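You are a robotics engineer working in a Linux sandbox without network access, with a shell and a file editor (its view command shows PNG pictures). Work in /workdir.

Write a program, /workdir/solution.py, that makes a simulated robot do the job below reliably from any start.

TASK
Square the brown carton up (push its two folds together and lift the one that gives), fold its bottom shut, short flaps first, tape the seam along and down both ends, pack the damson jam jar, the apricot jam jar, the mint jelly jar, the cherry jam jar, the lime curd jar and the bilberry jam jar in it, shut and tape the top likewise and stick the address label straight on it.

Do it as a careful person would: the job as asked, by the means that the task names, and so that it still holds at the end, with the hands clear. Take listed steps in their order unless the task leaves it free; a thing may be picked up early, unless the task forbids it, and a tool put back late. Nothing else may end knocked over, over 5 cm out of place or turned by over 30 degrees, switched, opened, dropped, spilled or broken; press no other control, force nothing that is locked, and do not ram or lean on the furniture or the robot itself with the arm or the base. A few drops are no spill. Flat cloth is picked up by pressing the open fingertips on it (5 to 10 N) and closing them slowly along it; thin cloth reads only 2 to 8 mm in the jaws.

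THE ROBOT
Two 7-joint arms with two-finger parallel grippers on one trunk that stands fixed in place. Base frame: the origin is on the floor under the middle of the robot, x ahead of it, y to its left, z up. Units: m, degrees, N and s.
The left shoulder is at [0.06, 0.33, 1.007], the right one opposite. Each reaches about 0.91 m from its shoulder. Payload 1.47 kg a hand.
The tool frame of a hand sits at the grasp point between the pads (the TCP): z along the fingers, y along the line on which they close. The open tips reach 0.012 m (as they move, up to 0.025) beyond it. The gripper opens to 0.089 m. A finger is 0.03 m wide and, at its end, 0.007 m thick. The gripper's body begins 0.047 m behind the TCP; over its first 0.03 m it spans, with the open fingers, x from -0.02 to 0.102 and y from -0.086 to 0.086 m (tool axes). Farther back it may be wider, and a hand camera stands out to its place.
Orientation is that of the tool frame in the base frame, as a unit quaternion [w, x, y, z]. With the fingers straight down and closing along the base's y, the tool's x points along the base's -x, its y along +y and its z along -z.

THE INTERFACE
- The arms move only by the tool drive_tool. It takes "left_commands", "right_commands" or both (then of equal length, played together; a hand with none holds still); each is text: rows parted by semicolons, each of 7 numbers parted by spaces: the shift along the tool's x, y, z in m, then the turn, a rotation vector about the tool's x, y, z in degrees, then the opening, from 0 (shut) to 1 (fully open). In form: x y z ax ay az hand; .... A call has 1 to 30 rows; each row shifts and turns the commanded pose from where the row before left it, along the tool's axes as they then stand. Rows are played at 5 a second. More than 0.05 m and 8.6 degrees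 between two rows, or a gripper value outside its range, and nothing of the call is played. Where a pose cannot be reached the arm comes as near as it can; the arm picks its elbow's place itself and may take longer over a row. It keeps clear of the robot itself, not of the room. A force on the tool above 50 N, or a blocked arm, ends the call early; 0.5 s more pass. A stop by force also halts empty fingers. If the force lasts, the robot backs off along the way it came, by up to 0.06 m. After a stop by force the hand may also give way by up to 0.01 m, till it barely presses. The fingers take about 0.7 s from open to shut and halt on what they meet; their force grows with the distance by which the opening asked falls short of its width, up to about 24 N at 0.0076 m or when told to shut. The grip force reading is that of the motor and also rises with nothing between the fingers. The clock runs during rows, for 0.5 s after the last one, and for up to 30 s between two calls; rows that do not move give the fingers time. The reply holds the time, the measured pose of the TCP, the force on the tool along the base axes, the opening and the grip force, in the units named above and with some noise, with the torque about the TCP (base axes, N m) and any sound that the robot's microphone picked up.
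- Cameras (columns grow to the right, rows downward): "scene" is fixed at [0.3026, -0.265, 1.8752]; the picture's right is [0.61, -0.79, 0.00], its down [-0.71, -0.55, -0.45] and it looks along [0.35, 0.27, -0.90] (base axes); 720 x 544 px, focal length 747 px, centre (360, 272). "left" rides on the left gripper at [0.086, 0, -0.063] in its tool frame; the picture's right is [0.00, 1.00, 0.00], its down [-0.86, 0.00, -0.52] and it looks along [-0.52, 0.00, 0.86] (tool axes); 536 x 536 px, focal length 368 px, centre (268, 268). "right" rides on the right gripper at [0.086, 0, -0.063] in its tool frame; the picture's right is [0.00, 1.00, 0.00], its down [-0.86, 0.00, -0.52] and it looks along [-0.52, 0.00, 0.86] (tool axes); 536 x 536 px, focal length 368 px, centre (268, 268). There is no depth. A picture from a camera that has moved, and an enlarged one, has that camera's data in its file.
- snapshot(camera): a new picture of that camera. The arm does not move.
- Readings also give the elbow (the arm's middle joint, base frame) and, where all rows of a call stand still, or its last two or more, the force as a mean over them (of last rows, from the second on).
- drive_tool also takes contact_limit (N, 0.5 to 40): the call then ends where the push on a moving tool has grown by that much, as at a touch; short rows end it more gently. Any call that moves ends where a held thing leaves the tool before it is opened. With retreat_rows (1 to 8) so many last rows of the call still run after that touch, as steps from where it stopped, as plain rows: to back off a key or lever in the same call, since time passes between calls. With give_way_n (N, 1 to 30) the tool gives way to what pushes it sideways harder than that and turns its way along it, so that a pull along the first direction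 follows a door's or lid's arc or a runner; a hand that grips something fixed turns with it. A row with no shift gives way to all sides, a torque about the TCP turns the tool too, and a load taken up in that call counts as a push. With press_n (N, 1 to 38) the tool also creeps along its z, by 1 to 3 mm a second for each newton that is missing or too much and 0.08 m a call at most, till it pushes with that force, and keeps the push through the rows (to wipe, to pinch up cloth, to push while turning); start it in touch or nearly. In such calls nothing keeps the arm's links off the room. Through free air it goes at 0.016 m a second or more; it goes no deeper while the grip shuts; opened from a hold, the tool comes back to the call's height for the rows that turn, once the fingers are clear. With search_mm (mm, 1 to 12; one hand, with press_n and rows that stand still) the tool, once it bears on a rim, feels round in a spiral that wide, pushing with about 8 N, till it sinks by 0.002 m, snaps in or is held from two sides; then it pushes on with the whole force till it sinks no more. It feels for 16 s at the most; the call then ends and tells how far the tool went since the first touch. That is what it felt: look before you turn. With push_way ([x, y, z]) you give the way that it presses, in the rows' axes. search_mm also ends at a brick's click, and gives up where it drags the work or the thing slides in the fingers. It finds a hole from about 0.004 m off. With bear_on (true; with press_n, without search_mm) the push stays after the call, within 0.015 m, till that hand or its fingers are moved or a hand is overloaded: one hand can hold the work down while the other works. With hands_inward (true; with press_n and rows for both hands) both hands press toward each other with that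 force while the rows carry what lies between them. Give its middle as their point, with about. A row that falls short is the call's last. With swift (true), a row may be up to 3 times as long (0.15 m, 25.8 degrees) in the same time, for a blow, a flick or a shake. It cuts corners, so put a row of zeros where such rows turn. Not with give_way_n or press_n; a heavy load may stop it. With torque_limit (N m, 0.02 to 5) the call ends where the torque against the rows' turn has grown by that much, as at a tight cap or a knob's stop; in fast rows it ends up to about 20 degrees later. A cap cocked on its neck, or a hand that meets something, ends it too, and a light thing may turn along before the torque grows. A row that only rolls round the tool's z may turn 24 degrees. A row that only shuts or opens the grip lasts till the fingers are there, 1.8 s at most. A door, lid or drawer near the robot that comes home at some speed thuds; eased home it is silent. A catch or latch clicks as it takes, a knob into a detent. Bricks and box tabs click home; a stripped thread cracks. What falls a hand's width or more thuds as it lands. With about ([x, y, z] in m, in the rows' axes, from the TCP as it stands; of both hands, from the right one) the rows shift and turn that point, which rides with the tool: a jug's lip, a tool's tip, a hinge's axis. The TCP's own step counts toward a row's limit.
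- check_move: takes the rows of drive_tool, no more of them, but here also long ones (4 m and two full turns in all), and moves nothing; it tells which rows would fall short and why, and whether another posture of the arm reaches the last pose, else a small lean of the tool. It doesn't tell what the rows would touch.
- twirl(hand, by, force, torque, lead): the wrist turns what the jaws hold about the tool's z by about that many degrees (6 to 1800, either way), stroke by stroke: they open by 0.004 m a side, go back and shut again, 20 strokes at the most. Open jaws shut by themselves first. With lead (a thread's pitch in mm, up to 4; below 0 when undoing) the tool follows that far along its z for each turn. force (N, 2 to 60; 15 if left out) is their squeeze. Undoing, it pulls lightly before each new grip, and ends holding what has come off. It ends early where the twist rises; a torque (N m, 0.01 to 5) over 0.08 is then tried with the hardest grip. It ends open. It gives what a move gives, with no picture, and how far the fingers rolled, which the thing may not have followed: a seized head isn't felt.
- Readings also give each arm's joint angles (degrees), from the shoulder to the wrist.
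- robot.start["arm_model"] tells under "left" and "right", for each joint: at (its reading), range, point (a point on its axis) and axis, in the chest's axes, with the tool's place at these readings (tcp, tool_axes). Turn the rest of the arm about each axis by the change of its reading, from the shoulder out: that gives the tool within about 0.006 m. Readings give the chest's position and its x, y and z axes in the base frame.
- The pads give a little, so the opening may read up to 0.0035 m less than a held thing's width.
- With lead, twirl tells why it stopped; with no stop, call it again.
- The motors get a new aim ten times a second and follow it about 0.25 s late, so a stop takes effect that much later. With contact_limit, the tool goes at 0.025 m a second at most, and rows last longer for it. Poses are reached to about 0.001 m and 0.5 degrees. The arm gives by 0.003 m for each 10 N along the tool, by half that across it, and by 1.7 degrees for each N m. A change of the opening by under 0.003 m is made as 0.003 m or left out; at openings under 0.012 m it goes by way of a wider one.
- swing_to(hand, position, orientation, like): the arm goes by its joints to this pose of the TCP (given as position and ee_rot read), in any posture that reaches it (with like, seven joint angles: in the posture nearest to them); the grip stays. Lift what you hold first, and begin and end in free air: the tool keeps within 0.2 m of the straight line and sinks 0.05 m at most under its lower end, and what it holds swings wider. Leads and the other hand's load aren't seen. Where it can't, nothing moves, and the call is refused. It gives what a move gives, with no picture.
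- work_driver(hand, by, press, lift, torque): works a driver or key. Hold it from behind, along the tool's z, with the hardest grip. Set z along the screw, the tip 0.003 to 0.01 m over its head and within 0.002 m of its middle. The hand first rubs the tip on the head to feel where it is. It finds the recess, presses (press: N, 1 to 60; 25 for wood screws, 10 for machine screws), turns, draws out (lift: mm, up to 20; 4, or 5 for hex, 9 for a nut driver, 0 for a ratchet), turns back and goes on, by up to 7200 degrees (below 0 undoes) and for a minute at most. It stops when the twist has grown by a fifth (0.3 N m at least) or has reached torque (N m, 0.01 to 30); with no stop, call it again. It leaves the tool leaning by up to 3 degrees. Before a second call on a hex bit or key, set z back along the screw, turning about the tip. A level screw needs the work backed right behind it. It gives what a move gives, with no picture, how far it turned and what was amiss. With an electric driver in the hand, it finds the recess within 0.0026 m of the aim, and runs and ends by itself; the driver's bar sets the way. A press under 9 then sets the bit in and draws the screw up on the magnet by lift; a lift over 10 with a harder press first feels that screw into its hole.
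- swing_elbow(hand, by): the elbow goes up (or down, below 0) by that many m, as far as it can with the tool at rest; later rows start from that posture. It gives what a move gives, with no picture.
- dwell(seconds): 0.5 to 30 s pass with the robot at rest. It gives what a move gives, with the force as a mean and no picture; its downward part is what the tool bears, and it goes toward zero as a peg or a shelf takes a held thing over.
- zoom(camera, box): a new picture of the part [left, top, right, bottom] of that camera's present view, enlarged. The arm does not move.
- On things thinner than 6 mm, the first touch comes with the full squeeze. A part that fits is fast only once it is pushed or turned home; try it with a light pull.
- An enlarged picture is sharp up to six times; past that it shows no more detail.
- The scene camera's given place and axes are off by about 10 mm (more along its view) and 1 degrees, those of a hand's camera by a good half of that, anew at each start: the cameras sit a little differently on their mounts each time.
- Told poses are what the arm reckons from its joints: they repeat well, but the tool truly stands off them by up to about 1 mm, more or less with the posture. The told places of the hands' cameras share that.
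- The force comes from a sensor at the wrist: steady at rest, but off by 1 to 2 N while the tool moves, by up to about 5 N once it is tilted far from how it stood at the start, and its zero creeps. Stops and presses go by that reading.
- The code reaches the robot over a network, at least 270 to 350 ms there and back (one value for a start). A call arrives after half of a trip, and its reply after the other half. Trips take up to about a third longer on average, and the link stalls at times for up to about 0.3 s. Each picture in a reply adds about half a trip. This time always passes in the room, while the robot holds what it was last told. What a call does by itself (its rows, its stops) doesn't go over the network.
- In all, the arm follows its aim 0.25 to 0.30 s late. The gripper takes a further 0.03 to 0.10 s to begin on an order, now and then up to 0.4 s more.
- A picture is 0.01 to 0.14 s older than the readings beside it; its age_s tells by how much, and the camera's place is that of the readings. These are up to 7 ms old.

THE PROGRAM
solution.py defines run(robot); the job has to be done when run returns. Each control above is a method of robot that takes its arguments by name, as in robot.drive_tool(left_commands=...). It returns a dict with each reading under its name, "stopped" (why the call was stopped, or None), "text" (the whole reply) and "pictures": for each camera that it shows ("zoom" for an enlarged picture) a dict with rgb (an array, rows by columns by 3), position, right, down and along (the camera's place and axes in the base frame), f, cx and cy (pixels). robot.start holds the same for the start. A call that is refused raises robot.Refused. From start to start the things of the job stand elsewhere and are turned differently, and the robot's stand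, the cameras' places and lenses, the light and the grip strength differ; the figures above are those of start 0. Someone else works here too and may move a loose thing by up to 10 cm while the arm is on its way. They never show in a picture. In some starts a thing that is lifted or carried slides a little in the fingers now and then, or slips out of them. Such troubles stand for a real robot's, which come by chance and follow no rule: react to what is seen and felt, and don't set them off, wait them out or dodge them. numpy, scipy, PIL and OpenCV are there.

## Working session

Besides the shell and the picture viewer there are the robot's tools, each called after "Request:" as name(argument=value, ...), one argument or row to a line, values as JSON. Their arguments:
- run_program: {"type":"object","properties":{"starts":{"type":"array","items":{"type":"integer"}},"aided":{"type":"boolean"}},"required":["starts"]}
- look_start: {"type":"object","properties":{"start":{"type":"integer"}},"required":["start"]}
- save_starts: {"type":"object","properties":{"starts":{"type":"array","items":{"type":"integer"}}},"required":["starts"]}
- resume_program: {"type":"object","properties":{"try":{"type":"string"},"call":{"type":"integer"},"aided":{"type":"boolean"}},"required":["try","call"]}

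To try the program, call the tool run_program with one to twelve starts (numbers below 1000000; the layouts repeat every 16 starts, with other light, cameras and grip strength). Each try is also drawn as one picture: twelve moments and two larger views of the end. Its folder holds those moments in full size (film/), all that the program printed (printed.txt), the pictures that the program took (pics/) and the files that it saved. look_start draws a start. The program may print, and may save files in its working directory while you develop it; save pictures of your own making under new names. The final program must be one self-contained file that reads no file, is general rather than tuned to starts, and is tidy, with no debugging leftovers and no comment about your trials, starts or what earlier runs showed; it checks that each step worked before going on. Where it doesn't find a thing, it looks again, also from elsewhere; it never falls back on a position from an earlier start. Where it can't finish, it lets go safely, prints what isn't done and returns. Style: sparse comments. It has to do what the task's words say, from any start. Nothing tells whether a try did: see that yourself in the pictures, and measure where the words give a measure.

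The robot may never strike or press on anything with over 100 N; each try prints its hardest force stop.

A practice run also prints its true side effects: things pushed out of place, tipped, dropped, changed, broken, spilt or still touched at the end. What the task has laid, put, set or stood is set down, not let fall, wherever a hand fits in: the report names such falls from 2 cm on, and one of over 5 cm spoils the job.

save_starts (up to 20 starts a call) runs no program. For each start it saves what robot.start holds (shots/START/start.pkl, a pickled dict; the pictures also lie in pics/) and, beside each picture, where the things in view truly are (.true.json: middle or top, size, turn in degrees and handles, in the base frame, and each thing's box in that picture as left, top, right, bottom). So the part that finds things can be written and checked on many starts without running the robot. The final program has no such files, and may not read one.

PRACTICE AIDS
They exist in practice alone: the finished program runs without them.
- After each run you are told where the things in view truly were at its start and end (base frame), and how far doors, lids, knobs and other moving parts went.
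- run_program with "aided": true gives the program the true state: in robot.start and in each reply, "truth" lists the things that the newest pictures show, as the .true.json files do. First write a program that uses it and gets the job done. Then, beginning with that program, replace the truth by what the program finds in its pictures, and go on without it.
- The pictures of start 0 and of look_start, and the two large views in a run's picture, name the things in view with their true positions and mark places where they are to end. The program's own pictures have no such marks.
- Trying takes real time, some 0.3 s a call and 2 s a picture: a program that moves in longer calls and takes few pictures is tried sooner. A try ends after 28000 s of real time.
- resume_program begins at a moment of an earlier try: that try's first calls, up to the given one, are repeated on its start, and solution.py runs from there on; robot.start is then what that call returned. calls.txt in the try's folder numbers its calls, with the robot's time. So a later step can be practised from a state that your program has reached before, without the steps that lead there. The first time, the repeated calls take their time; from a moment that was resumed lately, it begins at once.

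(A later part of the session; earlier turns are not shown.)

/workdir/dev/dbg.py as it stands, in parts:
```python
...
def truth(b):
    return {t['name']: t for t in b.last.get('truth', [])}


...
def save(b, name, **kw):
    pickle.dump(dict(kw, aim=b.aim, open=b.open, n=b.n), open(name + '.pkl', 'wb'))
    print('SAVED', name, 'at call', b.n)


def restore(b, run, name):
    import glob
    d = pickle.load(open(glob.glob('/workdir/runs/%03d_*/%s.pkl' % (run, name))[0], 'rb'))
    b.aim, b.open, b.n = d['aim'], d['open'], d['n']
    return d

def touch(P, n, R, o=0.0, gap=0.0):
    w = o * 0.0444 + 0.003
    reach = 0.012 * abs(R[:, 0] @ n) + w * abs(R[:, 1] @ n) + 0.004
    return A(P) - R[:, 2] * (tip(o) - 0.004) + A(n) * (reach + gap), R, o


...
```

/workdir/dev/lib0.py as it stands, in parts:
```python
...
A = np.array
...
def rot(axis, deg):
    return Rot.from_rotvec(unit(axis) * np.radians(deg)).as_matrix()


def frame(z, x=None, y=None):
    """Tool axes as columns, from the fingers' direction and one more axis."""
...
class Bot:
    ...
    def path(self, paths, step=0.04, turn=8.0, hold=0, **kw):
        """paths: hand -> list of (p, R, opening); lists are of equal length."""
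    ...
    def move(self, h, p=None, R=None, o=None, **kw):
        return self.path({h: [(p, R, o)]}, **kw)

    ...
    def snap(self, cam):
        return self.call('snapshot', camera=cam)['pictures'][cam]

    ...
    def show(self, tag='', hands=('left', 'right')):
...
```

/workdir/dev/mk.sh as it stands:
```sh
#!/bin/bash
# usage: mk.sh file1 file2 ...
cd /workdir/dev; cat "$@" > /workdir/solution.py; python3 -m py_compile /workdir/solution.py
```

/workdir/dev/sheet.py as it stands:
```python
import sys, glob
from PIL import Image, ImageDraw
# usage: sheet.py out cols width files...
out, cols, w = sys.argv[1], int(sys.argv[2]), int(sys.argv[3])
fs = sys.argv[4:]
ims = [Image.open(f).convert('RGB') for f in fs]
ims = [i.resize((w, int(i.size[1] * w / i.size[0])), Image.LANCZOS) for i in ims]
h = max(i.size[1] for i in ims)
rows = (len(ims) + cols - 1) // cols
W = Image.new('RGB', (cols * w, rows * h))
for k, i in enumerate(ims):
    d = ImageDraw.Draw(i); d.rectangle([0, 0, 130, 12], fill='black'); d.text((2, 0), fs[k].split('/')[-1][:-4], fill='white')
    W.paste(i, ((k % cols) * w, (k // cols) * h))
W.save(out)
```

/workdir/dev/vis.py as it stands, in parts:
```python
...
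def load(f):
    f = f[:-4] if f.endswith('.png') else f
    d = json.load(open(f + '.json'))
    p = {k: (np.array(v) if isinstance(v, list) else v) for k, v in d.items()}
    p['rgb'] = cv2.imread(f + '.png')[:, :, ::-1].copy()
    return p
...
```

```bash
cd /workdir; for r in 021_start7 024_start7 027_start7 029_start7; do echo "=== $r"; awk '/^def run/{p=1} p' runs/$r/solution.py; done; ls runs/032_start7 runs/032_start7/pics; cat runs/032_start7/printed.txt
```

```text
=== 021_start7
def run(robot):
    b = Bot(robot)
    restore(b, 20, 'folded')
    C = A([0.571, 0.031, 0.876]); Q = rot(Z, 4); u = Q @ X; v = Q @ Y
    R = frame(-Z, x=X)
    b.move('right', A([0.55, -0.42, 1.0]), R, 0.6); b.snap('right')
    T = truth(b); print(T['red tape gun'])
    ro = A(T['red tape gun']['centre']) + [0.141, -0.05, 0]; ro[2] = 0.769
    g = ro + [-0.186, 0.032, 0.003]
    b.path({'right': [(g + [0, 0, 0.08],), (g + [0, 0, 0.04],), (g + [0, 0, 0.02],), (g,)]})
    b.move('right', o=0, hold=4); b.show('shut', ['right'])
    b.move('right', g + [0, 0, 0.3], step=0.02, hold=2); b.show('lift', ['right'])
    RL = Q @ frame(rot(Y, -35) @ -Z, x=X)
    P = C - 0.06 * u + [0, 0, 0.0525]
    b.move('left', *touch(P, Z, RL, 1, 0.1))
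    b.path({'left': [touch(P, Z, RL, 1, 0.06), touch(P, Z, RL, 1, 0.03), touch(P, Z, RL, 0.6, 0.01), touch(P, Z, RL, 0.4, -0.006)]}, step=0.008, hold=2); b.show('hold', ['left']); b.snap('scene'); angles(b)
    b.move('left', *touch(P, Z, RL, 0.4, -0.011), step=0.008, hold=2); b.show('hold', ['left']); angles(b)
    b.move('right', *gunpose(C + 0.16 * u + [0, -0.2, 0.12], 0, -u))
    b.move('right', *gunpose(C + 0.16 * u + [0, 0, 0.12], 0, -u))
    b.move('right', *gunpose(C + 0.16 * u, 0, -u), hold=2); b.show('ready'); print(b.last['right_joint angles'], b.last['right_torque']); b.snap('scene'); print(truth(b).get('red tape gun')); angles(b)
    save(b, 'ready', ro=ro)
    look(b, C + 0.12 * u)
    for x in (0.138, 0.134, 0.130):
        b.move('right', *gunpose(C + x * u, 0, -u), step=0.005, hold=2); b.show(x); angles(b)
    for z in (0.02, 0.04):
        b.move('right', *gunpose(C + x * u + z * Z, 0, -u), step=0.005, hold=2); b.show(z); angles(b)
    look(b, C + 0.12 * u)
    b.path({'right': [gunpose(C + 0.122 * u + 0.051 * Z + 0.0105 * (u * np.cos(a) + Z * np.sin(a)), 0, -u) for a in np.radians([0, 30, 60, 90])]}, hold=2); b.show('corner'); angles(b)
    for x in (0.09, 0.05):
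        b.move('right', *gunpose(C + x * u + 0.061 * Z, 0, -u), step=0.008, hold=2); b.show(x); angles(b)
    look(b, C + 0.12 * u); b.snap('left')
    save(b, 'half', ro=ro)
=== 024_start7
def run(robot):
    b = Bot(robot); b.n = 82
    C = A([0.571, 0.027, 0.876]); Q = rot(Z, 4); u = Q @ X; v = Q @ Y
    RL = Q @ frame(rot(Y, -35) @ -Z, x=X)
    P = C - 0.06 * u + [0, 0.004, 0.0525]
    b.aim['left'] = touch(P, Z, RL, 0.4, -0.011)[:2]; b.open = {'left': 0.4, 'right': 0}
    b.move('left', *touch(P, Z, RL, 0.4, -0.006))
    b.move('right', *gunpose(C + 0.07 * u + [0, -0.08, 0.12], 0, -u))
    b.move('right', *gunpose(C + 0.15 * u + [0, 0, 0.07], 15, -u))
    b.move('right', *gunpose(C + 0.145 * u, 3, -u), hold=2); b.show('ready'); print(b.last['right_joint angles'], b.last['right_torque']); b.snap('scene'); print(truth(b).get('red tape gun')); angles(b)
    save(b, 'ready')
    look(b, C + 0.12 * u)
    for x in (0.138, 0.134, 0.130):
        b.move('right', *gunpose(C + x * u, 3, -u), step=0.005, hold=2); b.show(x)
    for z in (0.02, 0.04):
        b.move('right', *gunpose(C + x * u + z * Z, 3, -u), step=0.005, hold=2); b.show(z)
    look(b, C + 0.12 * u)
    b.path({'right': [gunpose(C + 0.122 * u + 0.051 * Z + 0.0105 * (u * np.cos(a) + Z * np.sin(a)), 3, -u) for a in np.radians([0, 30, 60, 90])]}, hold=2); b.show('corner'); angles(b)
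    for x in (0.09, 0.05):
        b.move('right', *gunpose(C + x * u + 0.061 * Z, 3, -u), step=0.008, hold=2); b.show(x)
    look(b, C + 0.12 * u); b.snap('left')
    save(b, 'half')
=== 027_start7
def run(robot):
    b = Bot(robot); restore(b, 24, 'ready')
    C = A([0.571, 0.027, 0.876]); Q = rot(Z, 4); u = Q @ X; v = Q @ Y
    for x in (0.132, 0.129, 0.126, 0.123, 0.120, 0.117, 0.114):
        out = b.move('right', *gunpose(C + x * u, 3, -u), step=0.005, hold=2); b.show(x, ['right']); print(out['right_torque'])
        if 'heard: rip' in out['text']: break
    b.move('right', *gunpose(C + x * u + 0.02 * Z, 3, -u), step=0.005, hold=2); b.show('up')
    b.snap('scene'); print(truth(b).get('red tape gun')); angles(b)
    save(b, 'up', x=x)
=== 029_start7
def run(robot):
    b = Bot(robot); restore(b, 27, 'up')
    C = A([0.571, 0.027, 0.876]); Q = rot(Z, 4); u = Q @ X; v = Q @ Y
    G = lambda x, z, th: gunpose(C + x * u + z * Z, th, -u)
    b.path({'right': [G(.126, .048, 3), G(.123, .054, 3), G(.118, .057, 3), G(.10, .057, 3)]}, step=0.005, hold=2); b.show('corner'); angles(b)
    b.path({'right': [G(.06, .057, 10)]}, step=0.01, hold=2); b.show('top', ['right'])
    p, R = b.aim['left']
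    RL = Q @ frame(rot(X, -35) @ -Z, x=-Y)
    P = C + 0.02 * u + 0.0525 * Z
    b.path({'left': [(p + [-0.02, 0, 0.04],), (p + [0, 0.15, 0.06],), touch(P + 0.15 * v, Z, RL, 0.5, 0.06)]}); angles(b)
    b.path({'right': [G(-.09, .0565, 55)]}, step=0.01, hold=2); b.show('top', ['right'])
    b.path({'left': [touch(P, Z, RL, 0.5, 0.03), touch(P, Z, RL, 0.5, 0.005), touch(P, Z, RL, 0.5, -0.006)]}, hold=2); b.show('hold'); angles(b)
    b.path({'right': [G(-.118, .0565, 62), G(-.125, .054, 65), G(-.128, .048, 68)]}, step=0.005, hold=2); b.show('corner'); angles(b)
    b.path({'right': [G(-.128, .025, 70)]}, step=0.005, hold=2); b.show('down'); angles(b)
    b.path({'right': [G(-.128, .0, 70)]}, step=0.005, hold=2); b.show('down'); angles(b)
    save(b, 'down')
    for th in (55, 48, 42, 36, 30):
        out = b.path({'right': [G(-.128 - max(0, 45 - th) * 0.0003, .0, th)]}, hold=2); b.show(th, ['right']); print(out['right_torque'])
    look(b, C - 0.12 * u)
    for x in (0.14, 0.16, 0.19):
        b.path({'right': [G(-x, .0, 30)]}, hold=2); b.show(x, ['right'])
    look(b, C - 0.12 * u)
    save(b, 'cut')
runs/032_start7:
calls.txt
clear.pkl
film
film.png
held.pkl
near.pkl
pics
printed.txt
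solution.py

runs/032_start7/pics:
162_zoom.json
162_zoom.png
168_right.json
168_right.png
183_left.json
183_left.png
185_left.json
185_left.png
187_left.json
187_left.png
189_left.json
189_left.png
191_left.json
191_left.png
194_left.json
194_left.png
[118 t=247] down | R 0.587 -0.404 0.775 e(0.0 0.0 0.0) F(0.0 -0.3 -2.3) o=22.1 STOP
{'name': 'red tape gun', 'centre': [0.627, -0.386, 0.769], 'size': [0.307, 0.125, 0.058], 'yaw': 0.0, 'tilt': 0, 'foot_top_z': [0.74, 0.798], 'handles': [[0.533, -0.404, 0.769]]}
[125 t=260] jar | L 0.458 0.332 0.801 e(-0.2 -0.6 0.7) F(-1.4 0.3 2.3) o=49.9
[126 t=262] jar | L 0.458 0.333 0.870 e(-0.3 -0.5 0.2) F(-0.8 0.1 -0.9) o=49.9
SAVED clear at call 131
[-36.1, 1.1, 23.3, 121.2, -0.7, 57.8, 77.7]
[111.3, -45.4, -124.0, 164.6, -1.8, -71.0, 48.6]
SAVED near at call 134
[135 t=282] in | L 0.564 0.384 0.824 e(-0.4 -1.5 -0.4) F(-1.1 0.4 1.6) o=35.2
[137 t=284] shut | L 0.565 0.384 0.830 e(0.4 -1.4 5.5) F(-2.5 1.1 8.6) o=2.4
[139 t=287] pull | L 0.544 0.384 0.844 e(-0.7 -0.8 -1.1) F(-1.5 0.3 1.6) o=0.4
{'name': 'address label', 'centre': [0.607, 0.386, 0.819], 'size': [0.076, 0.114, 0.0], 'yaw': -90.0, 'tilt': 11, 'foot_top_z': [0.808, 0.83]}
[141 t=290] pull | L 0.484 0.384 0.874 e(-0.2 -1.1 -0.9) F(-1.5 0.3 1.5) o=0.4
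{'name': 'address label', 'centre': [0.539, 0.385, 0.836], 'size': [0.076, 0.114, 0.0], 'yaw': -90.0, 'tilt': 60, 'foot_top_z': [0.787, 0.886]}
[143 t=293] pull | L 0.484 0.384 1.024 e(-0.5 -1.1 -0.4) F(-1.5 0.2 1.5) o=0.4
{'name': 'address label', 'centre': [0.539, 0.385, 0.987], 'size': [0.076, 0.114, 0.0], 'yaw': -90.0, 'tilt': 59, 'foot_top_z': [0.938, 1.036]}
SAVED held at call 144
```

```bash
cd /workdir; python3 dev/sheet.py tmp/a.png 3 480 runs/032_start7/pics/183_left.png runs/032_start7/pics/185_left.png runs/032_start7/pics/187_left.png runs/032_start7/pics/189_left.png runs/032_start7/pics/191_left.png runs/032_start7/pics/194_left.png; awk '/^def wallpose/{p=1} /^def run/{p=0} p' runs/015_start7/solution.py | head -30;  awk '/^def exp|^def wall/{p=1} /^def run/{p=0} p' runs/011_start7/solution.py; echo ======; awk '/^def exp|^def wall/{p=1} /^def run/{p=0} p' runs/010_start7/solution.py
```

```text
def wallpose(P, n, w, t, o, pen, cam):
    """Fingertips on a wall at P (inward normal n), hand leaning by t toward -w; cam: +1 if the camera is on the -w side."""
    z = n * np.cos(np.radians(t)) + w * np.sin(np.radians(t))
    R = frame(z, x=-w * cam)
    side = np.sign(t) * 0.012
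    return P - side * w + n * (pen - 0.004) - R @ A([side * cam, 0, tip(o) - 0.004]), R

def expA(b):
    restore(b, 10, 'sq')
    b.snap('scene')
    pr, Rr = b.aim['right']; pl, Rl = b.aim['left']
    piv = A([0.605, 0.099 - 0.24, 0.744])
    def at(phi):
        return piv + 0.17 * A([0, -np.cos(np.radians(phi)), np.sin(np.radians(phi))])
    off = pr - at(104)
    b.path({'left': [(pl + [0, .03, .01],), (pl + [0, .12, .1],)], 'right': [(at(110) + off,), (at(112) + off,)]}, step=0.015); b.show('112'); angles(b)
    b.move('left', pl + [0, .2, .25])
    for phi in (120, 130, 140, 150):
        b.move('right', at(phi) + off, step=0.01, hold=2); b.show(phi, ['right']); angles(b)
    save(b, 'p150')
    for phi in (140, 130, 120, 110, 100, 90, 80):
        b.move('right', at(phi) + off + [0, 0, 0.001 * (140 - phi) / 4], step=0.015, hold=2); b.show(phi, ['right']); angles(b)
    b.move('right', at(80) + off + [0, -.03, .06], hold=3); angles(b)


def expB(b):
    restore(b, 10, 'lift')
    def gunpose(roller, th):
        s = -X
        a = -np.sin(np.radians(th))*s - np.cos(np.radians(th))*Z
        c = -np.cross(s, Z)
        return A(roller) - 0.186*a + 0.032*np.cross(c, a) + 0.003 * c, frame(-c, x=a)
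    b.move('right', b.aim['right'][0] + [0, 0, 0.15])
    b.move('right', *gunpose([0.66, -0.08, 0.86], 10)); b.show('work'); print(b.last['right_joint angles'], b.last['right_torque'])
    RL = frame(A([0, -np.sin(.35), -np.cos(.35)]), x=Y)
    b.swing('left', [0.63, 0.05, 0.85], RL, like=[0,40,0,90,0,90,90])
    b.move('left', A([0.63, 0.05, 0.78]))
    b.move('left', A([0.63, 0.05, 0.76]), step=0.004, contact_limit=5); b.show('hold')
    b.move('left', b.aim['left'][0] - [0, 0, 0.004], hold=2); b.show('hold')
    b.snap('left'); b.snap('scene'); print(truth(b).get('red tape gun'))
    save(b, 'work')
    b.move('right', *gunpose([0.68, -0.08, 0.78], 10))
    b.move('right', *gunpose([0.68, -0.08, 0.75], 10), step=0.004, contact_limit=4); b.show('touch')
    b.move('right', b.aim['right'][0] - [0, 0, 0.004], hold=2); b.show('press')
    b.snap('left')
    for k in range(3):
        b.move('right', b.aim['right'][0] - [0.025, 0, 0], step=0.01, hold=2); b.show('drag'); print(b.last['right_torque'])
    b.snap('left')
    b.move('right', b.aim['right'][0] + [-0.02, 0, 0.015], step=0.01, hold=2); b.show('up'); print(b.last['right_torque'])
    b.snap('left'); b.snap('scene'); print([n for n in truth(b)])
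    save(b, 'laid')


======
def expA(b):
    cx, yl, yr = 0.605, 0.205, -0.205
    o = 0.5
    RL = frame(-Z, x=-Y); RR = frame(-Z, x=-Y)
    b.swing('left', [cx, yl + 0.03, 0.95], RL, like=[0,0,0,90,0,90,0])
    b.swing('right', [cx, yr - 0.03, 0.95], RR, like=[0,0,0,90,0,90,0])
    b.path({'left': [(A([cx, yl + 0.024, 0.79]), RL, o)], 'right': [(A([cx, yr - 0.024, 0.79]), RR, o)]})
    b.path({'left': [(A([cx, yl + 0.024, 0.766]), RL, o)], 'right': [(A([cx, yr - 0.024, 0.766]), RR, o)]}, step=0.01)
    def poses(phi, pen):
        f = np.radians(phi)
        shift = 0.17 * (1 - np.cos(f)) * min(1, 0.6)
        fl = A([cx, yl - shift, 0.744])
        fr = fl + A([0, -0.24 - 0.17 * np.cos(f), 0.17 * np.sin(f) - 0.17 * np.sin(np.radians(2)) + 0.004])
        diag = np.degrees(np.arctan2(fr[2] - fl[2], fl[1] - fr[1]))
        R2 = rot(X, -diag) @ RR
        p2 = fr - R2 @ A([-0.015 + pen, 0, tip(o) - 0.006 - 0.01 * min(1, phi / 60)])
        t = max(0, phi - 45) * 0.9
        R1 = rot(X, -t) @ RL
        p1 = fl - R1 @ A([0.015, 0, tip(o)])
        p1[2] += 0.0025 + 0.74 - (p1 + R1 @ A([-0.015, 0, tip(o)]))[2]
        h = (p1 + R1 @ A([0.015, 0, tip(o)]))[2] - 0.744
        p1[1] -= pen + (h / np.tan(f) if phi > 45 else 0)
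        return (p1, R1), (p2, R2)
    P = poses(2, 0.014)
    b.path({'left': [P[0]], 'right': [P[1]]}, step=0.005); b.show('pinch')
    b.snap('scene')
    last = (2, 0.014)
    for phi in [(8, .014), (16, .014), (30, .01), (60, .005), (90, .003), (104, .003)]:
        P = [poses(*a) for a in np.linspace(last, phi, 7)[1:]]
        last = phi
        b.path({'left': [p[0] for p in P], 'right': [p[1] for p in P]})
        b.show('phi %d' % phi[0]); angles(b)
    save(b, 'sq')
    pl, Rl = b.aim['left']; pr, Rr = b.aim['right']
    b.path({'left': [(pl + [0, .02, .005],)], 'right': [(pr + [0, -.05, .03],)]}, step=0.008, hold=2); b.show('rel'); angles(b)
    b.call('dwell', seconds=3); angles(b)
    b.snap('scene'); angles(b)
    save(b, 'rel')


def expB(b):
    ro = A([0.769, -0.435, 0.769])
    R = frame(-Z, x=X)
    g = ro + [-0.186, 0.032, 0.003]
    b.swing('right', g + [0, 0, 0.15], R, like=[0,28,0,115,0,38,0]); print(b.last['right_joint angles'])
    b.move('right', g + [0, 0, 0.06], o=0.6); b.snap('right')
    b.move('right', g, step=0.02); b.show('down')
    b.move('right', o=0, hold=4); b.show('shut'); print(b.last['right_grip_force'])
    b.move('right', g + [0, 0, 0.12], step=0.02, hold=2); b.show('lift'); print(b.last['right_torque'], truth(b).get('red tape gun'))
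    b.snap('right'); b.snap('scene'); print(truth(b).get('red tape gun'))
    save(b, 'lift')
    def gunpose(roller, th):
        s = -X
        a = -np.sin(np.radians(th))*s - np.cos(np.radians(th))*Z
        c = -np.cross(s, Z)
        return A(roller) - 0.186*a + 0.032*np.cross(c, a) + 0.003 * c, frame(-c, x=a)
    b.move('right', g + [0, 0, 0.25])
    b.swing('right', *gunpose([0.68, -0.08, 0.83], 10), like=[-20, 62, 58, 66, 48, 58, 73]); b.show('work'); print(b.last['right_joint angles'], b.last['right_torque'])
    RL = frame(A([0, -np.sin(.35), -np.cos(.35)]), x=Y)
    b.swing('left', [0.63, 0.05, 0.85], RL, like=[0,40,0,90,0,90,90])
    b.move('left', A([0.63, 0.05, 0.78]))
    b.move('left', A([0.63, 0.05, 0.76]), step=0.004, contact_limit=5); b.show('hold')
    b.move('left', b.aim['left'][0] - [0, 0, 0.004], hold=2); b.show('hold')
    b.snap('left'); b.snap('scene'); print(truth(b).get('red tape gun'))
    save(b, 'work')
    b.move('right', *gunpose([0.68, -0.08, 0.78], 10))
    b.move('right', *gunpose([0.68, -0.08, 0.75], 10), step=0.004, contact_limit=4); b.show('touch')
    b.move('right', b.aim['right'][0] - [0, 0, 0.004], hold=2); b.show('press')
    b.snap('left')
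    for k in range(3):
        b.move('right', b.aim['right'][0] - [0.025, 0, 0], step=0.01, hold=2); b.show('drag'); print(b.last['right_torque'])
    b.snap('left')
    b.move('right', b.aim['right'][0] + [-0.02, 0, 0.015], step=0.01, hold=2); b.show('up'); print(b.last['right_torque'])
    b.snap('left'); b.snap('scene'); print([n for n in truth(b)])
    save(b, 'laid')
```

View /workdir/tmp/a.png

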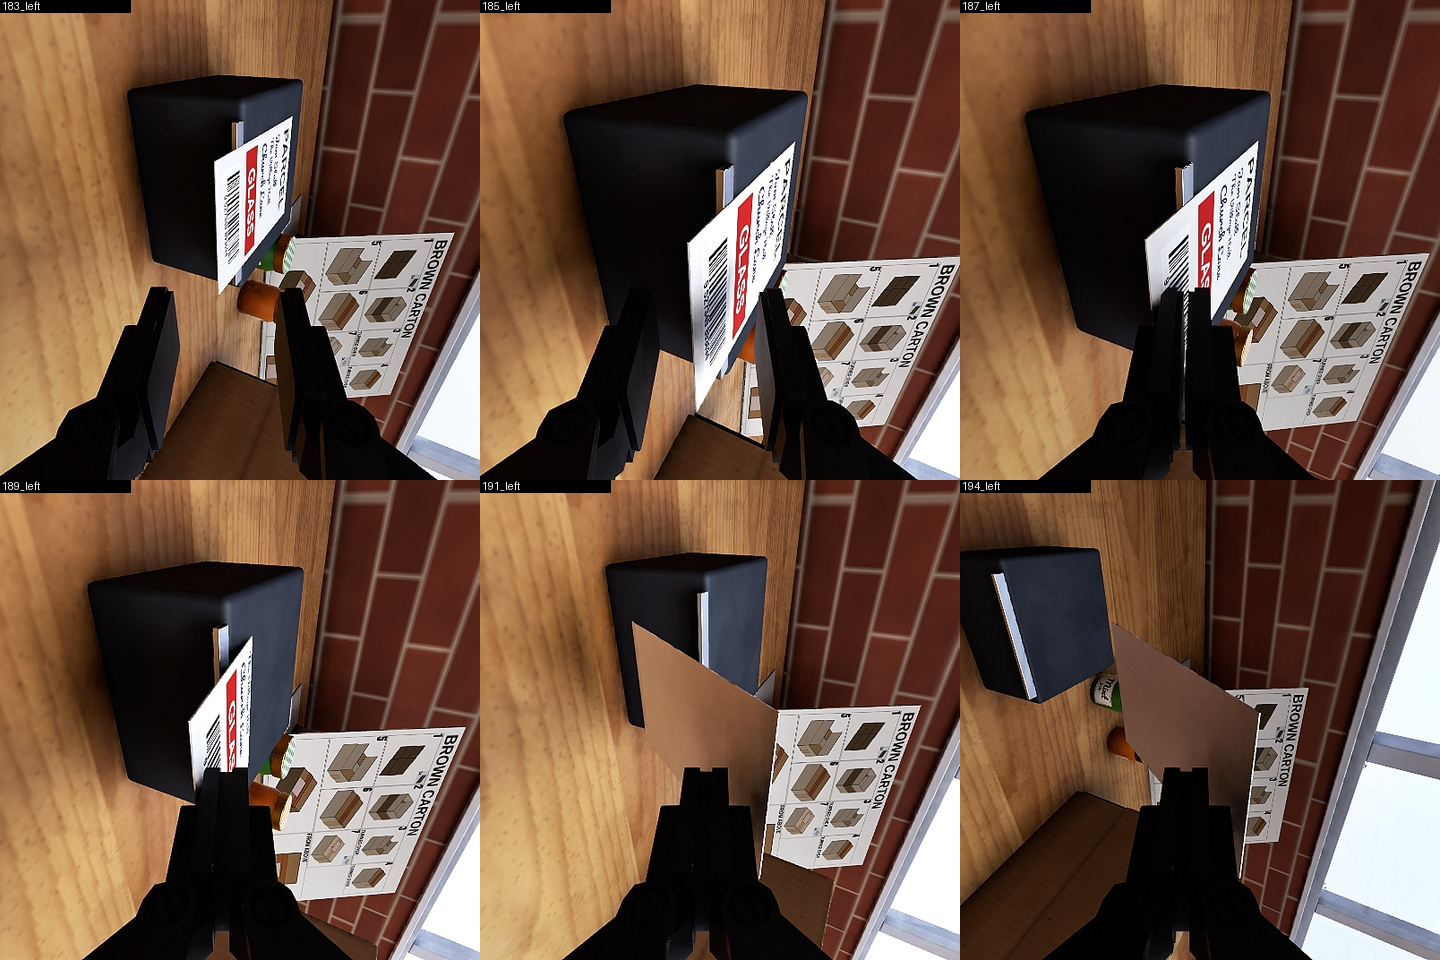

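View /workdir/runs/032_start7/film.png

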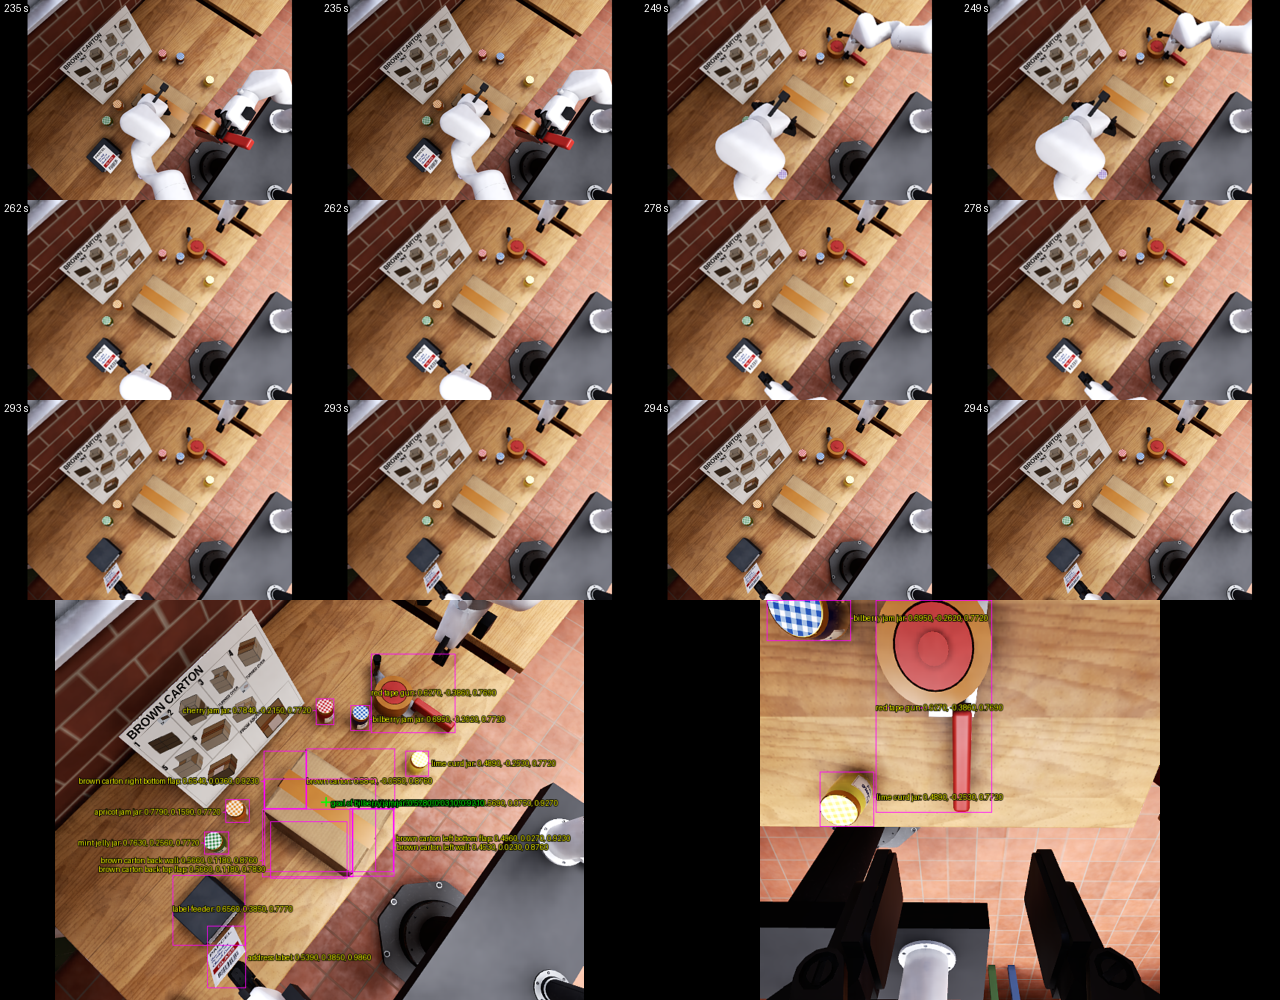

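```bash
cd /workdir; ls shots/7 shots/7/pics; python3 - <<'E'
import json,glob
for f in sorted(glob.glob('shots/7/pics/*scene*.true.json')):
    d=json.load(open(f))
    print(type(d))
    L = d if isinstance(d,list) else d.get('things',d)
    for t in L: print(t)
E
cat start0/pics/000_scene.json
```

```text
shots/7:
pics
start.pkl

shots/7/pics:
000_left.json
000_left.png
000_left.true.json
000_right.json
000_right.png
000_right.true.json
000_scene.json
000_scene.png
000_scene.true.json
<class 'dict'>
{'name': 'damson jam jar', 'centre': [0.458, 0.333, 0.772], 'size': [0.05, 0.05, 0.065], 'yaw': 129.0, 'tilt': 0, 'foot_top_z': [0.74, 0.805], 'box': [299, 456, 329, 489]}
{'name': 'brown carton inside', 'top': [0.56, 0.085, 0.828], 'size': [0.228, 0.158], 'yaw': -90.0}
{'name': 'apricot jam jar', 'centre': [0.779, 0.159, 0.772], 'size': [0.05, 0.05, 0.065], 'yaw': -10.0, 'tilt': 0, 'foot_top_z': [0.74, 0.805], 'box': [232, 271, 264, 302]}
{'name': 'mint jelly jar', 'centre': [0.763, 0.256, 0.772], 'size': [0.05, 0.05, 0.065], 'yaw': -133.0, 'tilt': 0, 'foot_top_z': [0.74, 0.805], 'box': [203, 315, 236, 345]}
{'name': 'cherry jam jar', 'centre': [0.784, -0.215, 0.772], 'size': [0.05, 0.05, 0.065], 'yaw': -85.0, 'tilt': 0, 'foot_top_z': [0.74, 0.805], 'box': [355, 134, 379, 169]}
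{'name': 'lime curd jar', 'centre': [0.489, -0.253, 0.772], 'size': [0.05, 0.05, 0.065], 'yaw': 7.0, 'tilt': 0, 'foot_top_z': [0.74, 0.805], 'box': [477, 205, 508, 239]}
{'name': 'bilberry jam jar', 'centre': [0.695, -0.262, 0.772], 'size': [0.05, 0.05, 0.065], 'yaw': -99.0, 'tilt': 0, 'foot_top_z': [0.74, 0.805], 'box': [402, 143, 428, 177]}
{'name': 'address label', 'centre': [0.63, 0.385, 0.816], 'size': [0.076, 0.114, 0.0], 'yaw': -90.0, 'tilt': 0, 'foot_top_z': [0.815, 0.816], 'box': [179, 394, 256, 472]}
{'name': 'brown carton left bottom flap', 'centre': [0.515, 0.12, 0.749], 'handles': [[0.48, 0.093, 0.75]], 'moves': 'turns', 'axis': [0.0, -1.0, 0.03], 'pivot': [0.558, 0.12, 0.749], 'now': 0.0, 'shut_open': [90.0, 0.0], 'box': [321, 313, 409, 402]}
{'name': 'brown carton back bottom flap', 'centre': [0.511, -0.085, 0.752], 'handles': [[0.476, -0.124, 0.752]], 'moves': 'turns', 'axis': [0.0, -1.0, 0.0], 'pivot': [0.554, -0.085, 0.752], 'now': 0.0, 'shut_open': [90.0, 0.0], 'box': [378, 225, 483, 339]}
{'name': 'brown carton front bottom flap', 'centre': [0.511, 0.085, 0.742], 'handles': [[0.476, 0.124, 0.742]], 'moves': 'turns', 'axis': [0.0, 1.0, 0.0], 'pivot': [0.554, 0.085, 0.742], 'now': 0.0, 'shut_open': [90.0, 0.0], 'box': [369, 312, 417, 392]}
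{'name': 'brown carton left wall', 'centre': [0.605, 0.12, 0.749], 'moves': 'turns', 'axis': [-1.0, 0.0, 0.0], 'pivot': [0.605, 0.035, 0.75], 'now': 2.0, 'shut_open': [90.0, 0.0], 'box': [283, 282, 376, 380]}
{'name': 'brown carton back wall', 'centre': [0.605, -0.085, 0.752], 'moves': 'turns', 'axis': [-1.0, 0.0, 0.0], 'pivot': [0.605, -0.205, 0.75], 'now': 178.0, 'shut_open': [90.0, 0.0], 'box': [337, 195, 451, 313]}
{'name': 'label feeder', 'centre': [0.656, 0.385, 0.777], 'size': [0.12, 0.118, 0.075], 'yaw': -90.0, 'tilt': 0, 'foot_top_z': [0.74, 0.815], 'box': [160, 374, 258, 469]}
{'name': 'brown carton left top flap', 'centre': [0.695, 0.12, 0.749], 'handles': [[0.73, 0.12, 0.749]], 'moves': 'turns', 'axis': [0.0, 1.0, -0.03], 'pivot': [0.652, 0.12, 0.749], 'now': 0.0, 'shut_open': [90.0, 0.0], 'box': [252, 257, 338, 347]}
{"position": [0.3026, -0.265, 1.8752], "right": [0.6102, -0.7922, 0.0], "down": [-0.7093, -0.5464, -0.4453], "along": [0.3528, 0.2717, -0.8954], "f": 747.1, "cx": 360.0, "cy": 272.0, "age_s": 0.127}
```

```bash
cd /workdir; cat dev/layouts.py; cat runs/032_start7/calls.txt | tail -30 | cut -c1-200
```

```text
import json,glob,numpy as np,cv2
def things(s):
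    T={}
    for f in glob.glob('/workdir/shots/%d/pics/*.true.json'%s):
        for t in json.load(open(f))['things']: T[t['name']]=t
    return T
if __name__=='__main__':
    ims=[]
    for s in range(16):
        T=things(s); im=np.full((230,400,3),255,np.uint8)
        px=lambda p:(int(200-p[1]*320),int(230-(p[0]-0.28)*320))
        def rect(c,sz,yaw,col):
            a=np.radians(yaw);u=np.array([np.cos(a),np.sin(a)]);v=np.array([-u[1],u[0]])
            cv2.polylines(im,[np.array([px(np.array(c[:2])+u*i*sz[0]/2+v*j*sz[1]/2) for i,j in((1,1),(1,-1),(-1,-1),(-1,1))])],True,col,1)
        for x in(.4,.5,.6,.7,.8): cv2.line(im,px((x,.6)),px((x,-.6)),(230,230,230))
        cv2.line(im,px((.3,0)),px((1,0)),(230,230,230))
        for n,t in T.items():
            if 'jar' in n: cv2.circle(im,px(t['centre']),8,(0,0,255),1); cv2.putText(im,n[:2],px(t['centre']),0,.3,(0,0,0))
            elif n in('label feeder','red tape gun','address label') : rect(t['centre'],t['size'],t['yaw'],(0,128,0))
            elif 'leaflet' in n or 'card' in n: rect(t['centre'],t['size'],t['yaw'],(200,0,0))
        t=T.get('brown carton inside'); 
        if t:
            a=np.radians(t['yaw']);u=np.array([np.cos(a),np.sin(a)]);v=np.array([-u[1],u[0]])
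            c=np.array(t['top'][:2])+u*0.085+v*0.045
            rect(c,(.41,.274),t['yaw'],(0,100,200)); cv2.putText(im,'%d: %.2f %.2f %d'%(s,*c,t['yaw']),(5,15),0,.45,(0,0,0))
        ims.append(im)
    cv2.imwrite('/workdir/tmp/a.png',np.vstack([np.hstack(ims[i:i+4]) for i in range(0,16,4)]))
    print(set(n for s in range(16) for n in things(s) if 'carton' not in n))
115 241.4 s snapshot
116 241.9 s zoom
117 244.5 s drive_tool
118 247.0 s drive_tool
119 248.6 s drive_tool
120 250.9 s drive_tool
121 251.2 s snapshot
122 254.6 s drive_tool
123 256.6 s drive_tool
124 258.4 s drive_tool
125 260.5 s drive_tool
126 262.1 s drive_tool
127 264.6 s drive_tool
128 266.0 s drive_tool
129 267.7 s drive_tool
130 269.5 s drive_tool
131 271.2 s drive_tool
132 274.4 s drive_tool
133 278.2 s drive_tool
134 278.5 s snapshot
135 281.5 s drive_tool
136 281.8 s snapshot
137 284.1 s drive_tool
138 284.4 s snapshot
139 286.8 s drive_tool
140 287.1 s snapshot
141 289.9 s drive_tool
142 290.2 s snapshot
143 293.2 s drive_tool
144 293.6 s snapshot
```

```bash
cd /workdir/dev; cat > e1.py <<'E'

def run(robot):
    b = Bot(robot); restore(b, 32, 'held')
    C = A([0.578, 0.031, 0.9285]); Q = rot(Z, 4); u = Q @ X; v = Q @ Y
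    R = Q @ frame(rot(Y, 25) @ X, x=Y)
    L = C + 0.044 * v
    def lab():
        t = truth(b).get('address label')
        print('   ', t and (t['centre'], t['yaw'], t['tilt'], t['foot_top_z'], [k for k in t if k not in ('name', 'centre', 'yaw', 'tilt', 'foot_top_z', 'size', 'box')]))
    end = L - 0.019 * u - 0.051 * R[:, 2]
    first = L + (0.057 - 0.082) * u + 0.087 * Z
    b.move('left', first + [0, 0.2, 0.04], R); b.show('a', ['left']); print(b.last['left_joint angles'])
    b.move('left', first + [0, 0, 0.02], hold=2); b.show('b', ['left']); print(b.last['left_joint angles']); b.snap('left'); lab()
    b.move('left', first - 0.003 * Z, step=0.008, hold=2); b.show('c', ['left']); b.snap('left'); lab()
    hinge0 = first + 0.051 * R[:, 2]
    far = L + 0.057 * u
    def at(a):
        return far + 0.076 * (-u * np.cos(np.radians(a)) + Z * np.sin(np.radians(a))) - 0.051 * R[:, 2]
    for a0, a1 in ((58, 30), (30, 10), (10, 1)):
        b.path({'left': [(at(a),) for a in np.linspace(a0, a1, 5)]}, hold=2); b.show(a1, ['left']); b.snap('left'); lab()
    save(b, 'laid')
    RR = Q @ frame(rot(X, 20) @ -Z, x=X)
    b.move('right', *touch(L + 0.035 * u - 0.2 * v, Z, RR, 0, 0.1))
    b.move('right', *touch(L + 0.035 * u, Z, RR, 0, 0.03))
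    b.move('right', *touch(L + 0.035 * u, Z, RR, 0, -0.004), step=0.008, hold=2); b.show('press'); b.snap('left'); lab()
    b.move('left', o=0.12, hold=3); b.show('open'); b.snap('left'); lab()
    b.move('left', at(1) - 0.01 * u, step=0.004, hold=2); b.show('back'); b.snap('left'); lab()
    b.move('left', at(1) - 0.03 * u, step=0.004, hold=2); b.show('back'); b.snap('left'); lab()
    b.move('left', at(1) - 0.06 * u + 0.03 * Z, hold=2); b.show('back'); b.snap('left'); lab()
    save(b, 'let')
    b.move('right', *touch(L - 0.045 * u, Z, RR, 0, -0.003), step=0.008, hold=2); b.show('wipe'); b.snap('left'); lab()
    b.move('right', *touch(L - 0.045 * u, Z, RR, 0.1, 0.1), hold=2); b.show('up'); b.snap('left'); b.snap('right'); lab()
    print([n for n in truth(b) if 'carton' not in n and 'jar' not in n])
E
./mk.sh lib0.py dbg.py e1.py
```

```text
(no output)
```

Request:
resume_program(
  try="032_start7",
  call=144,
  aided=true,
)

```text
start 7: the program ran to its end; ended at 333 s after 28 calls; force stops 0; side effects: none; picture: runs/033_start7/film.png
truly, at the start (base frame, m): damson jam jar middle [0.458, 0.333, 0.772], turned 129.0 degrees; brown carton inside top [0.56, 0.085, 0.828], turned -90.0 degrees; apricot jam jar middle [0.779, 0.159, 0.772], turned -10.0 degrees; mint jelly jar middle [0.763, 0.256, 0.772], turned -133.0 degrees; cherry jam jar middle [0.784, -0.215, 0.772], turned -85.0 degrees; lime curd jar middle [0.489, -0.253, 0.772], turned 7.0 degrees; bilberry jam jar middle [0.695, -0.262, 0.772], turned -99.0 degrees; address label middle [0.63, 0.385, 0.816], turned -90.0 degrees; brown carton left bottom flap middle [0.515, 0.12, 0.749], turned to 0.0 degrees (shut 90.0, open 0.0); brown carton back bottom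 flap middle [0.511, -0.085, 0.752], turned to 0.0 degrees (shut 90.0, open 0.0); brown carton front bottom flap middle [0.511, 0.085, 0.742], turned to 0.0 degrees (shut 90.0, open 0.0); brown carton left wall middle [0.605, 0.12, 0.749], turned to 2.0 degrees (shut 90.0, open 0.0); brown carton back wall middle [0.605, -0.085, 0.752], turned to 178.0 degrees (shut 90.0, open 0.0); label feeder middle [0.656, 0.385, 0.777], turned -90.0 degrees; brown carton left top flap middle [0.695, 0.12, 0.749], turned to 0.0 degrees (shut 90.0, open 0.0)
truly, at the end (base frame, m): brown carton middle [0.504, -0.063, 0.876], turned 4.0 degrees; brown carton inside top [0.498, 0.023, 0.921], turned 4.0 degrees; apricot jam jar middle [0.779, 0.159, 0.772], turned -10.0 degrees; mint jelly jar middle [0.763, 0.256, 0.772], turned -133.0 degrees; cherry jam jar middle [0.784, -0.215, 0.772], turned -85.0 degrees; bilberry jam jar middle [0.695, -0.262, 0.772], turned -99.0 degrees; address label middle [0.494, 0.067, 0.929], turned -86.0 degrees; brown carton back bottom flap middle [0.489, 0.067, 0.927], turned to 90.1 degrees (shut 90.0, open 0.0); brown carton left bottom flap middle [0.416, 0.019, 0.923], turned to 89.9 degrees (shut 90.0, open 0.0); brown carton front bottom flap middle [0.501, -0.02, 0.927], turned to 90.1 degrees (shut 90.0, open 0.0); brown carton back wall middle [0.486, 0.11, 0.876], turned to 88.3 degrees (shut 90.0, open 0.0); brown carton left wall middle [0.373, 0.014, 0.876], turned to 91.7 degrees (shut 90.0, open 0.0); brown carton right bottom flap middle [0.573, 0.028, 0.923], turned to 89.9 degrees (shut 90.0, open 0.0); brown carton right wall middle [0.616, 0.032, 0.876], turned to 91.7 degrees (shut 90.0, open 0.0); brown carton back top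 flap middle [0.486, 0.11, 0.783], turned to -0.5 degrees (shut 90.0, open 0.0); brown carton right top flap middle [0.616, 0.032, 0.787], turned to -0.0 degrees (shut 90.0, open 0.0)
truly, parts that move: brown carton left bottom flap turns from 90 (shut) to 0 (open) degrees: 0 at the start, 0 to 90 on the way, 89.9 at the end; brown carton back bottom flap turns from 90 (shut) to 0 (open) degrees: 0 at the start, 0 to 90.3 on the way, 90.1 at the end; brown carton front bottom flap turns from 90 (shut) to 0 (open) degrees: 0 at the start, 0 to 90.2 on the way, 90.1 at the end; brown carton left wall turns from 90 (shut) to 0 (open) degrees: 2 at the start, 2 to 91.7 on the way, 91.7 at the end; brown carton back wall turns from 90 (shut) to 0 (open) degrees: 178 at the start, 88.3 to 178 on the way, 88.3 at the end; brown carton left top flap turns from 90 (shut) to 0 (open) degrees: 0 at the start, 0 to 0 on the way, 0 at the end; brown carton right bottom flap turns from 90 (shut) to 0 (open) degrees: 90 at the start, 89.9 to 90 on the way, 89.9 at the end; brown carton right wall turns from 90 (shut) to 0 (open) degrees: 91.7 at the start, 91.7 to 91.7 on the way, 91.7 at the end
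[145 t=295] a | L 0.550 0.273 1.054 e(-0.2 -0.5 -1.2) F(-1.4 0.9 1.6) o=0.4
[21.5, -13.4, 4.3, 150.8, 56.6, -31.6, 52.3]
[146 t=298] b | L 0.549 0.072 1.034 e(-0.8 -1.0 -1.6) F(-1.5 0.1 1.6) o=0.4
[33.6, 14.3, 21.3, 120.8, 84.3, -54.0, 37.6]
    ([0.604, 0.077, 0.996], -86.0, 58, [0.947, 1.045], [])
[148 t=300] c | L 0.550 0.072 1.011 e(-0.4 -0.8 -1.7) F(-1.4 0.3 1.6) o=0.4
    ([0.609, 0.078, 0.978], -86.0, 38, [0.942, 1.013], [])
[150 t=303] 30 | L 0.520 0.070 0.987 e(-0.4 -1.1 -0.9) F(-1.5 0.4 1.5) o=0.4
    ([0.58, 0.075, 0.955], -86.0, 35, [0.922, 0.988], [])
[152 t=306] 10 | L 0.510 0.070 0.962 e(-0.5 -0.5 -1.5) F(-1.5 0.4 1.6) o=0.4
    ([0.573, 0.076, 0.935], -86.0, 17, [0.918, 0.951], [])
[154 t=308] 1 | L 0.510 0.069 0.959 e(0.6 -1.6 7.6) F(-0.9 1.4 18.8) o=0.4
    ([0.574, 0.074, 0.933], -86.0, 12, [0.921, 0.945], [])
SAVED laid at call 155
[158 t=316] press | L 0.511 0.069 0.959 e(1.1 -1.5 7.6) F(0.6 1.1 18.8) o=0.4 | R 0.610 0.070 0.953 e(-0.0 0.1 3.8) F(-0.1 -1.4 3.9) o=0.0
    ([0.574, 0.075, 0.933], -86.0, 12, [0.921, 0.945], [])
[160 t=319] open | L 0.512 0.070 0.962 e(2.2 -0.6 10.8) F(0.8 0.5 6.4) o=10.0 | R 0.610 0.071 0.953 e(-0.1 0.5 3.6) F(-0.1 -0.8 4.1) o=0.0
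    ([0.574, 0.075, 0.932], -86.0, 10, [0.922, 0.943], [])
[162 t=321] back | L 0.499 0.069 0.953 e(-0.4 -1.1 1.7) F(-1.4 -0.1 7.1) o=10.0 | R 0.610 0.071 0.953 e(-0.4 0.6 3.6) F(-0.5 -0.7 4.4) o=0.0
    ([0.573, 0.075, 0.929], -86.0, 0, [0.929, 0.929], [])
[164 t=324] back | L 0.480 0.067 0.951 e(0.2 -0.9 -0.9) F(-0.6 0.4 3.8) o=10.8 | R 0.609 0.071 0.953 e(-0.9 1.3 3.7) F(-1.0 -0.4 4.4) o=0.0
    ([0.572, 0.076, 0.929], -86.0, 0, [0.929, 0.929], [])
[166 t=326] back | L 0.450 0.065 0.980 e(-0.3 -0.8 -1.2) F(-1.5 0.4 1.6) o=10.8 | R 0.610 0.071 0.953 e(-0.8 1.2 3.7) F(-0.9 -0.5 4.3) o=0.0
    ([0.572, 0.076, 0.929], -86.0, 0, [0.929, 0.929], [])
SAVED let at call 167
[168 t=330] wipe | L 0.450 0.065 0.980 e(-0.1 -0.8 -1.3) F(-1.2 0.5 1.5) o=10.8 | R 0.531 0.064 0.953 e(0.3 -0.7 2.7) F(1.9 -0.9 3.1) o=0.0
    ([0.494, 0.069, 0.929], -86.0, 0, [0.929, 0.929], [])
[170 t=332] up | L 0.450 0.065 0.980 e(-0.1 -0.8 -1.3) F(-1.3 0.4 1.5) o=10.8 | R 0.530 0.064 1.056 e(-0.8 -0.3 1.1) F(0.0 -1.3 0.5) o=9.2
    ([0.494, 0.067, 0.929], -86.0, 0, [0.929, 0.929], [])
['address label']
```

```bash
cd /workdir; ls runs/033_start7/pics/*.png; python3 dev/sheet.py tmp/a.png 4 400 $(ls runs/033_start7/pics/*.png | tail -12)
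```

```text
runs/033_start7/pics/195_left.png
runs/033_start7/pics/198_left.png
runs/033_start7/pics/200_left.png
runs/033_start7/pics/202_left.png
runs/033_start7/pics/204_left.png
runs/033_start7/pics/206_left.png
runs/033_start7/pics/211_left.png
runs/033_start7/pics/213_left.png
runs/033_start7/pics/215_left.png
runs/033_start7/pics/217_left.png
runs/033_start7/pics/220_left.png
runs/033_start7/pics/222_left.png
runs/033_start7/pics/224_left.png
runs/033_start7/pics/225_right.png
```

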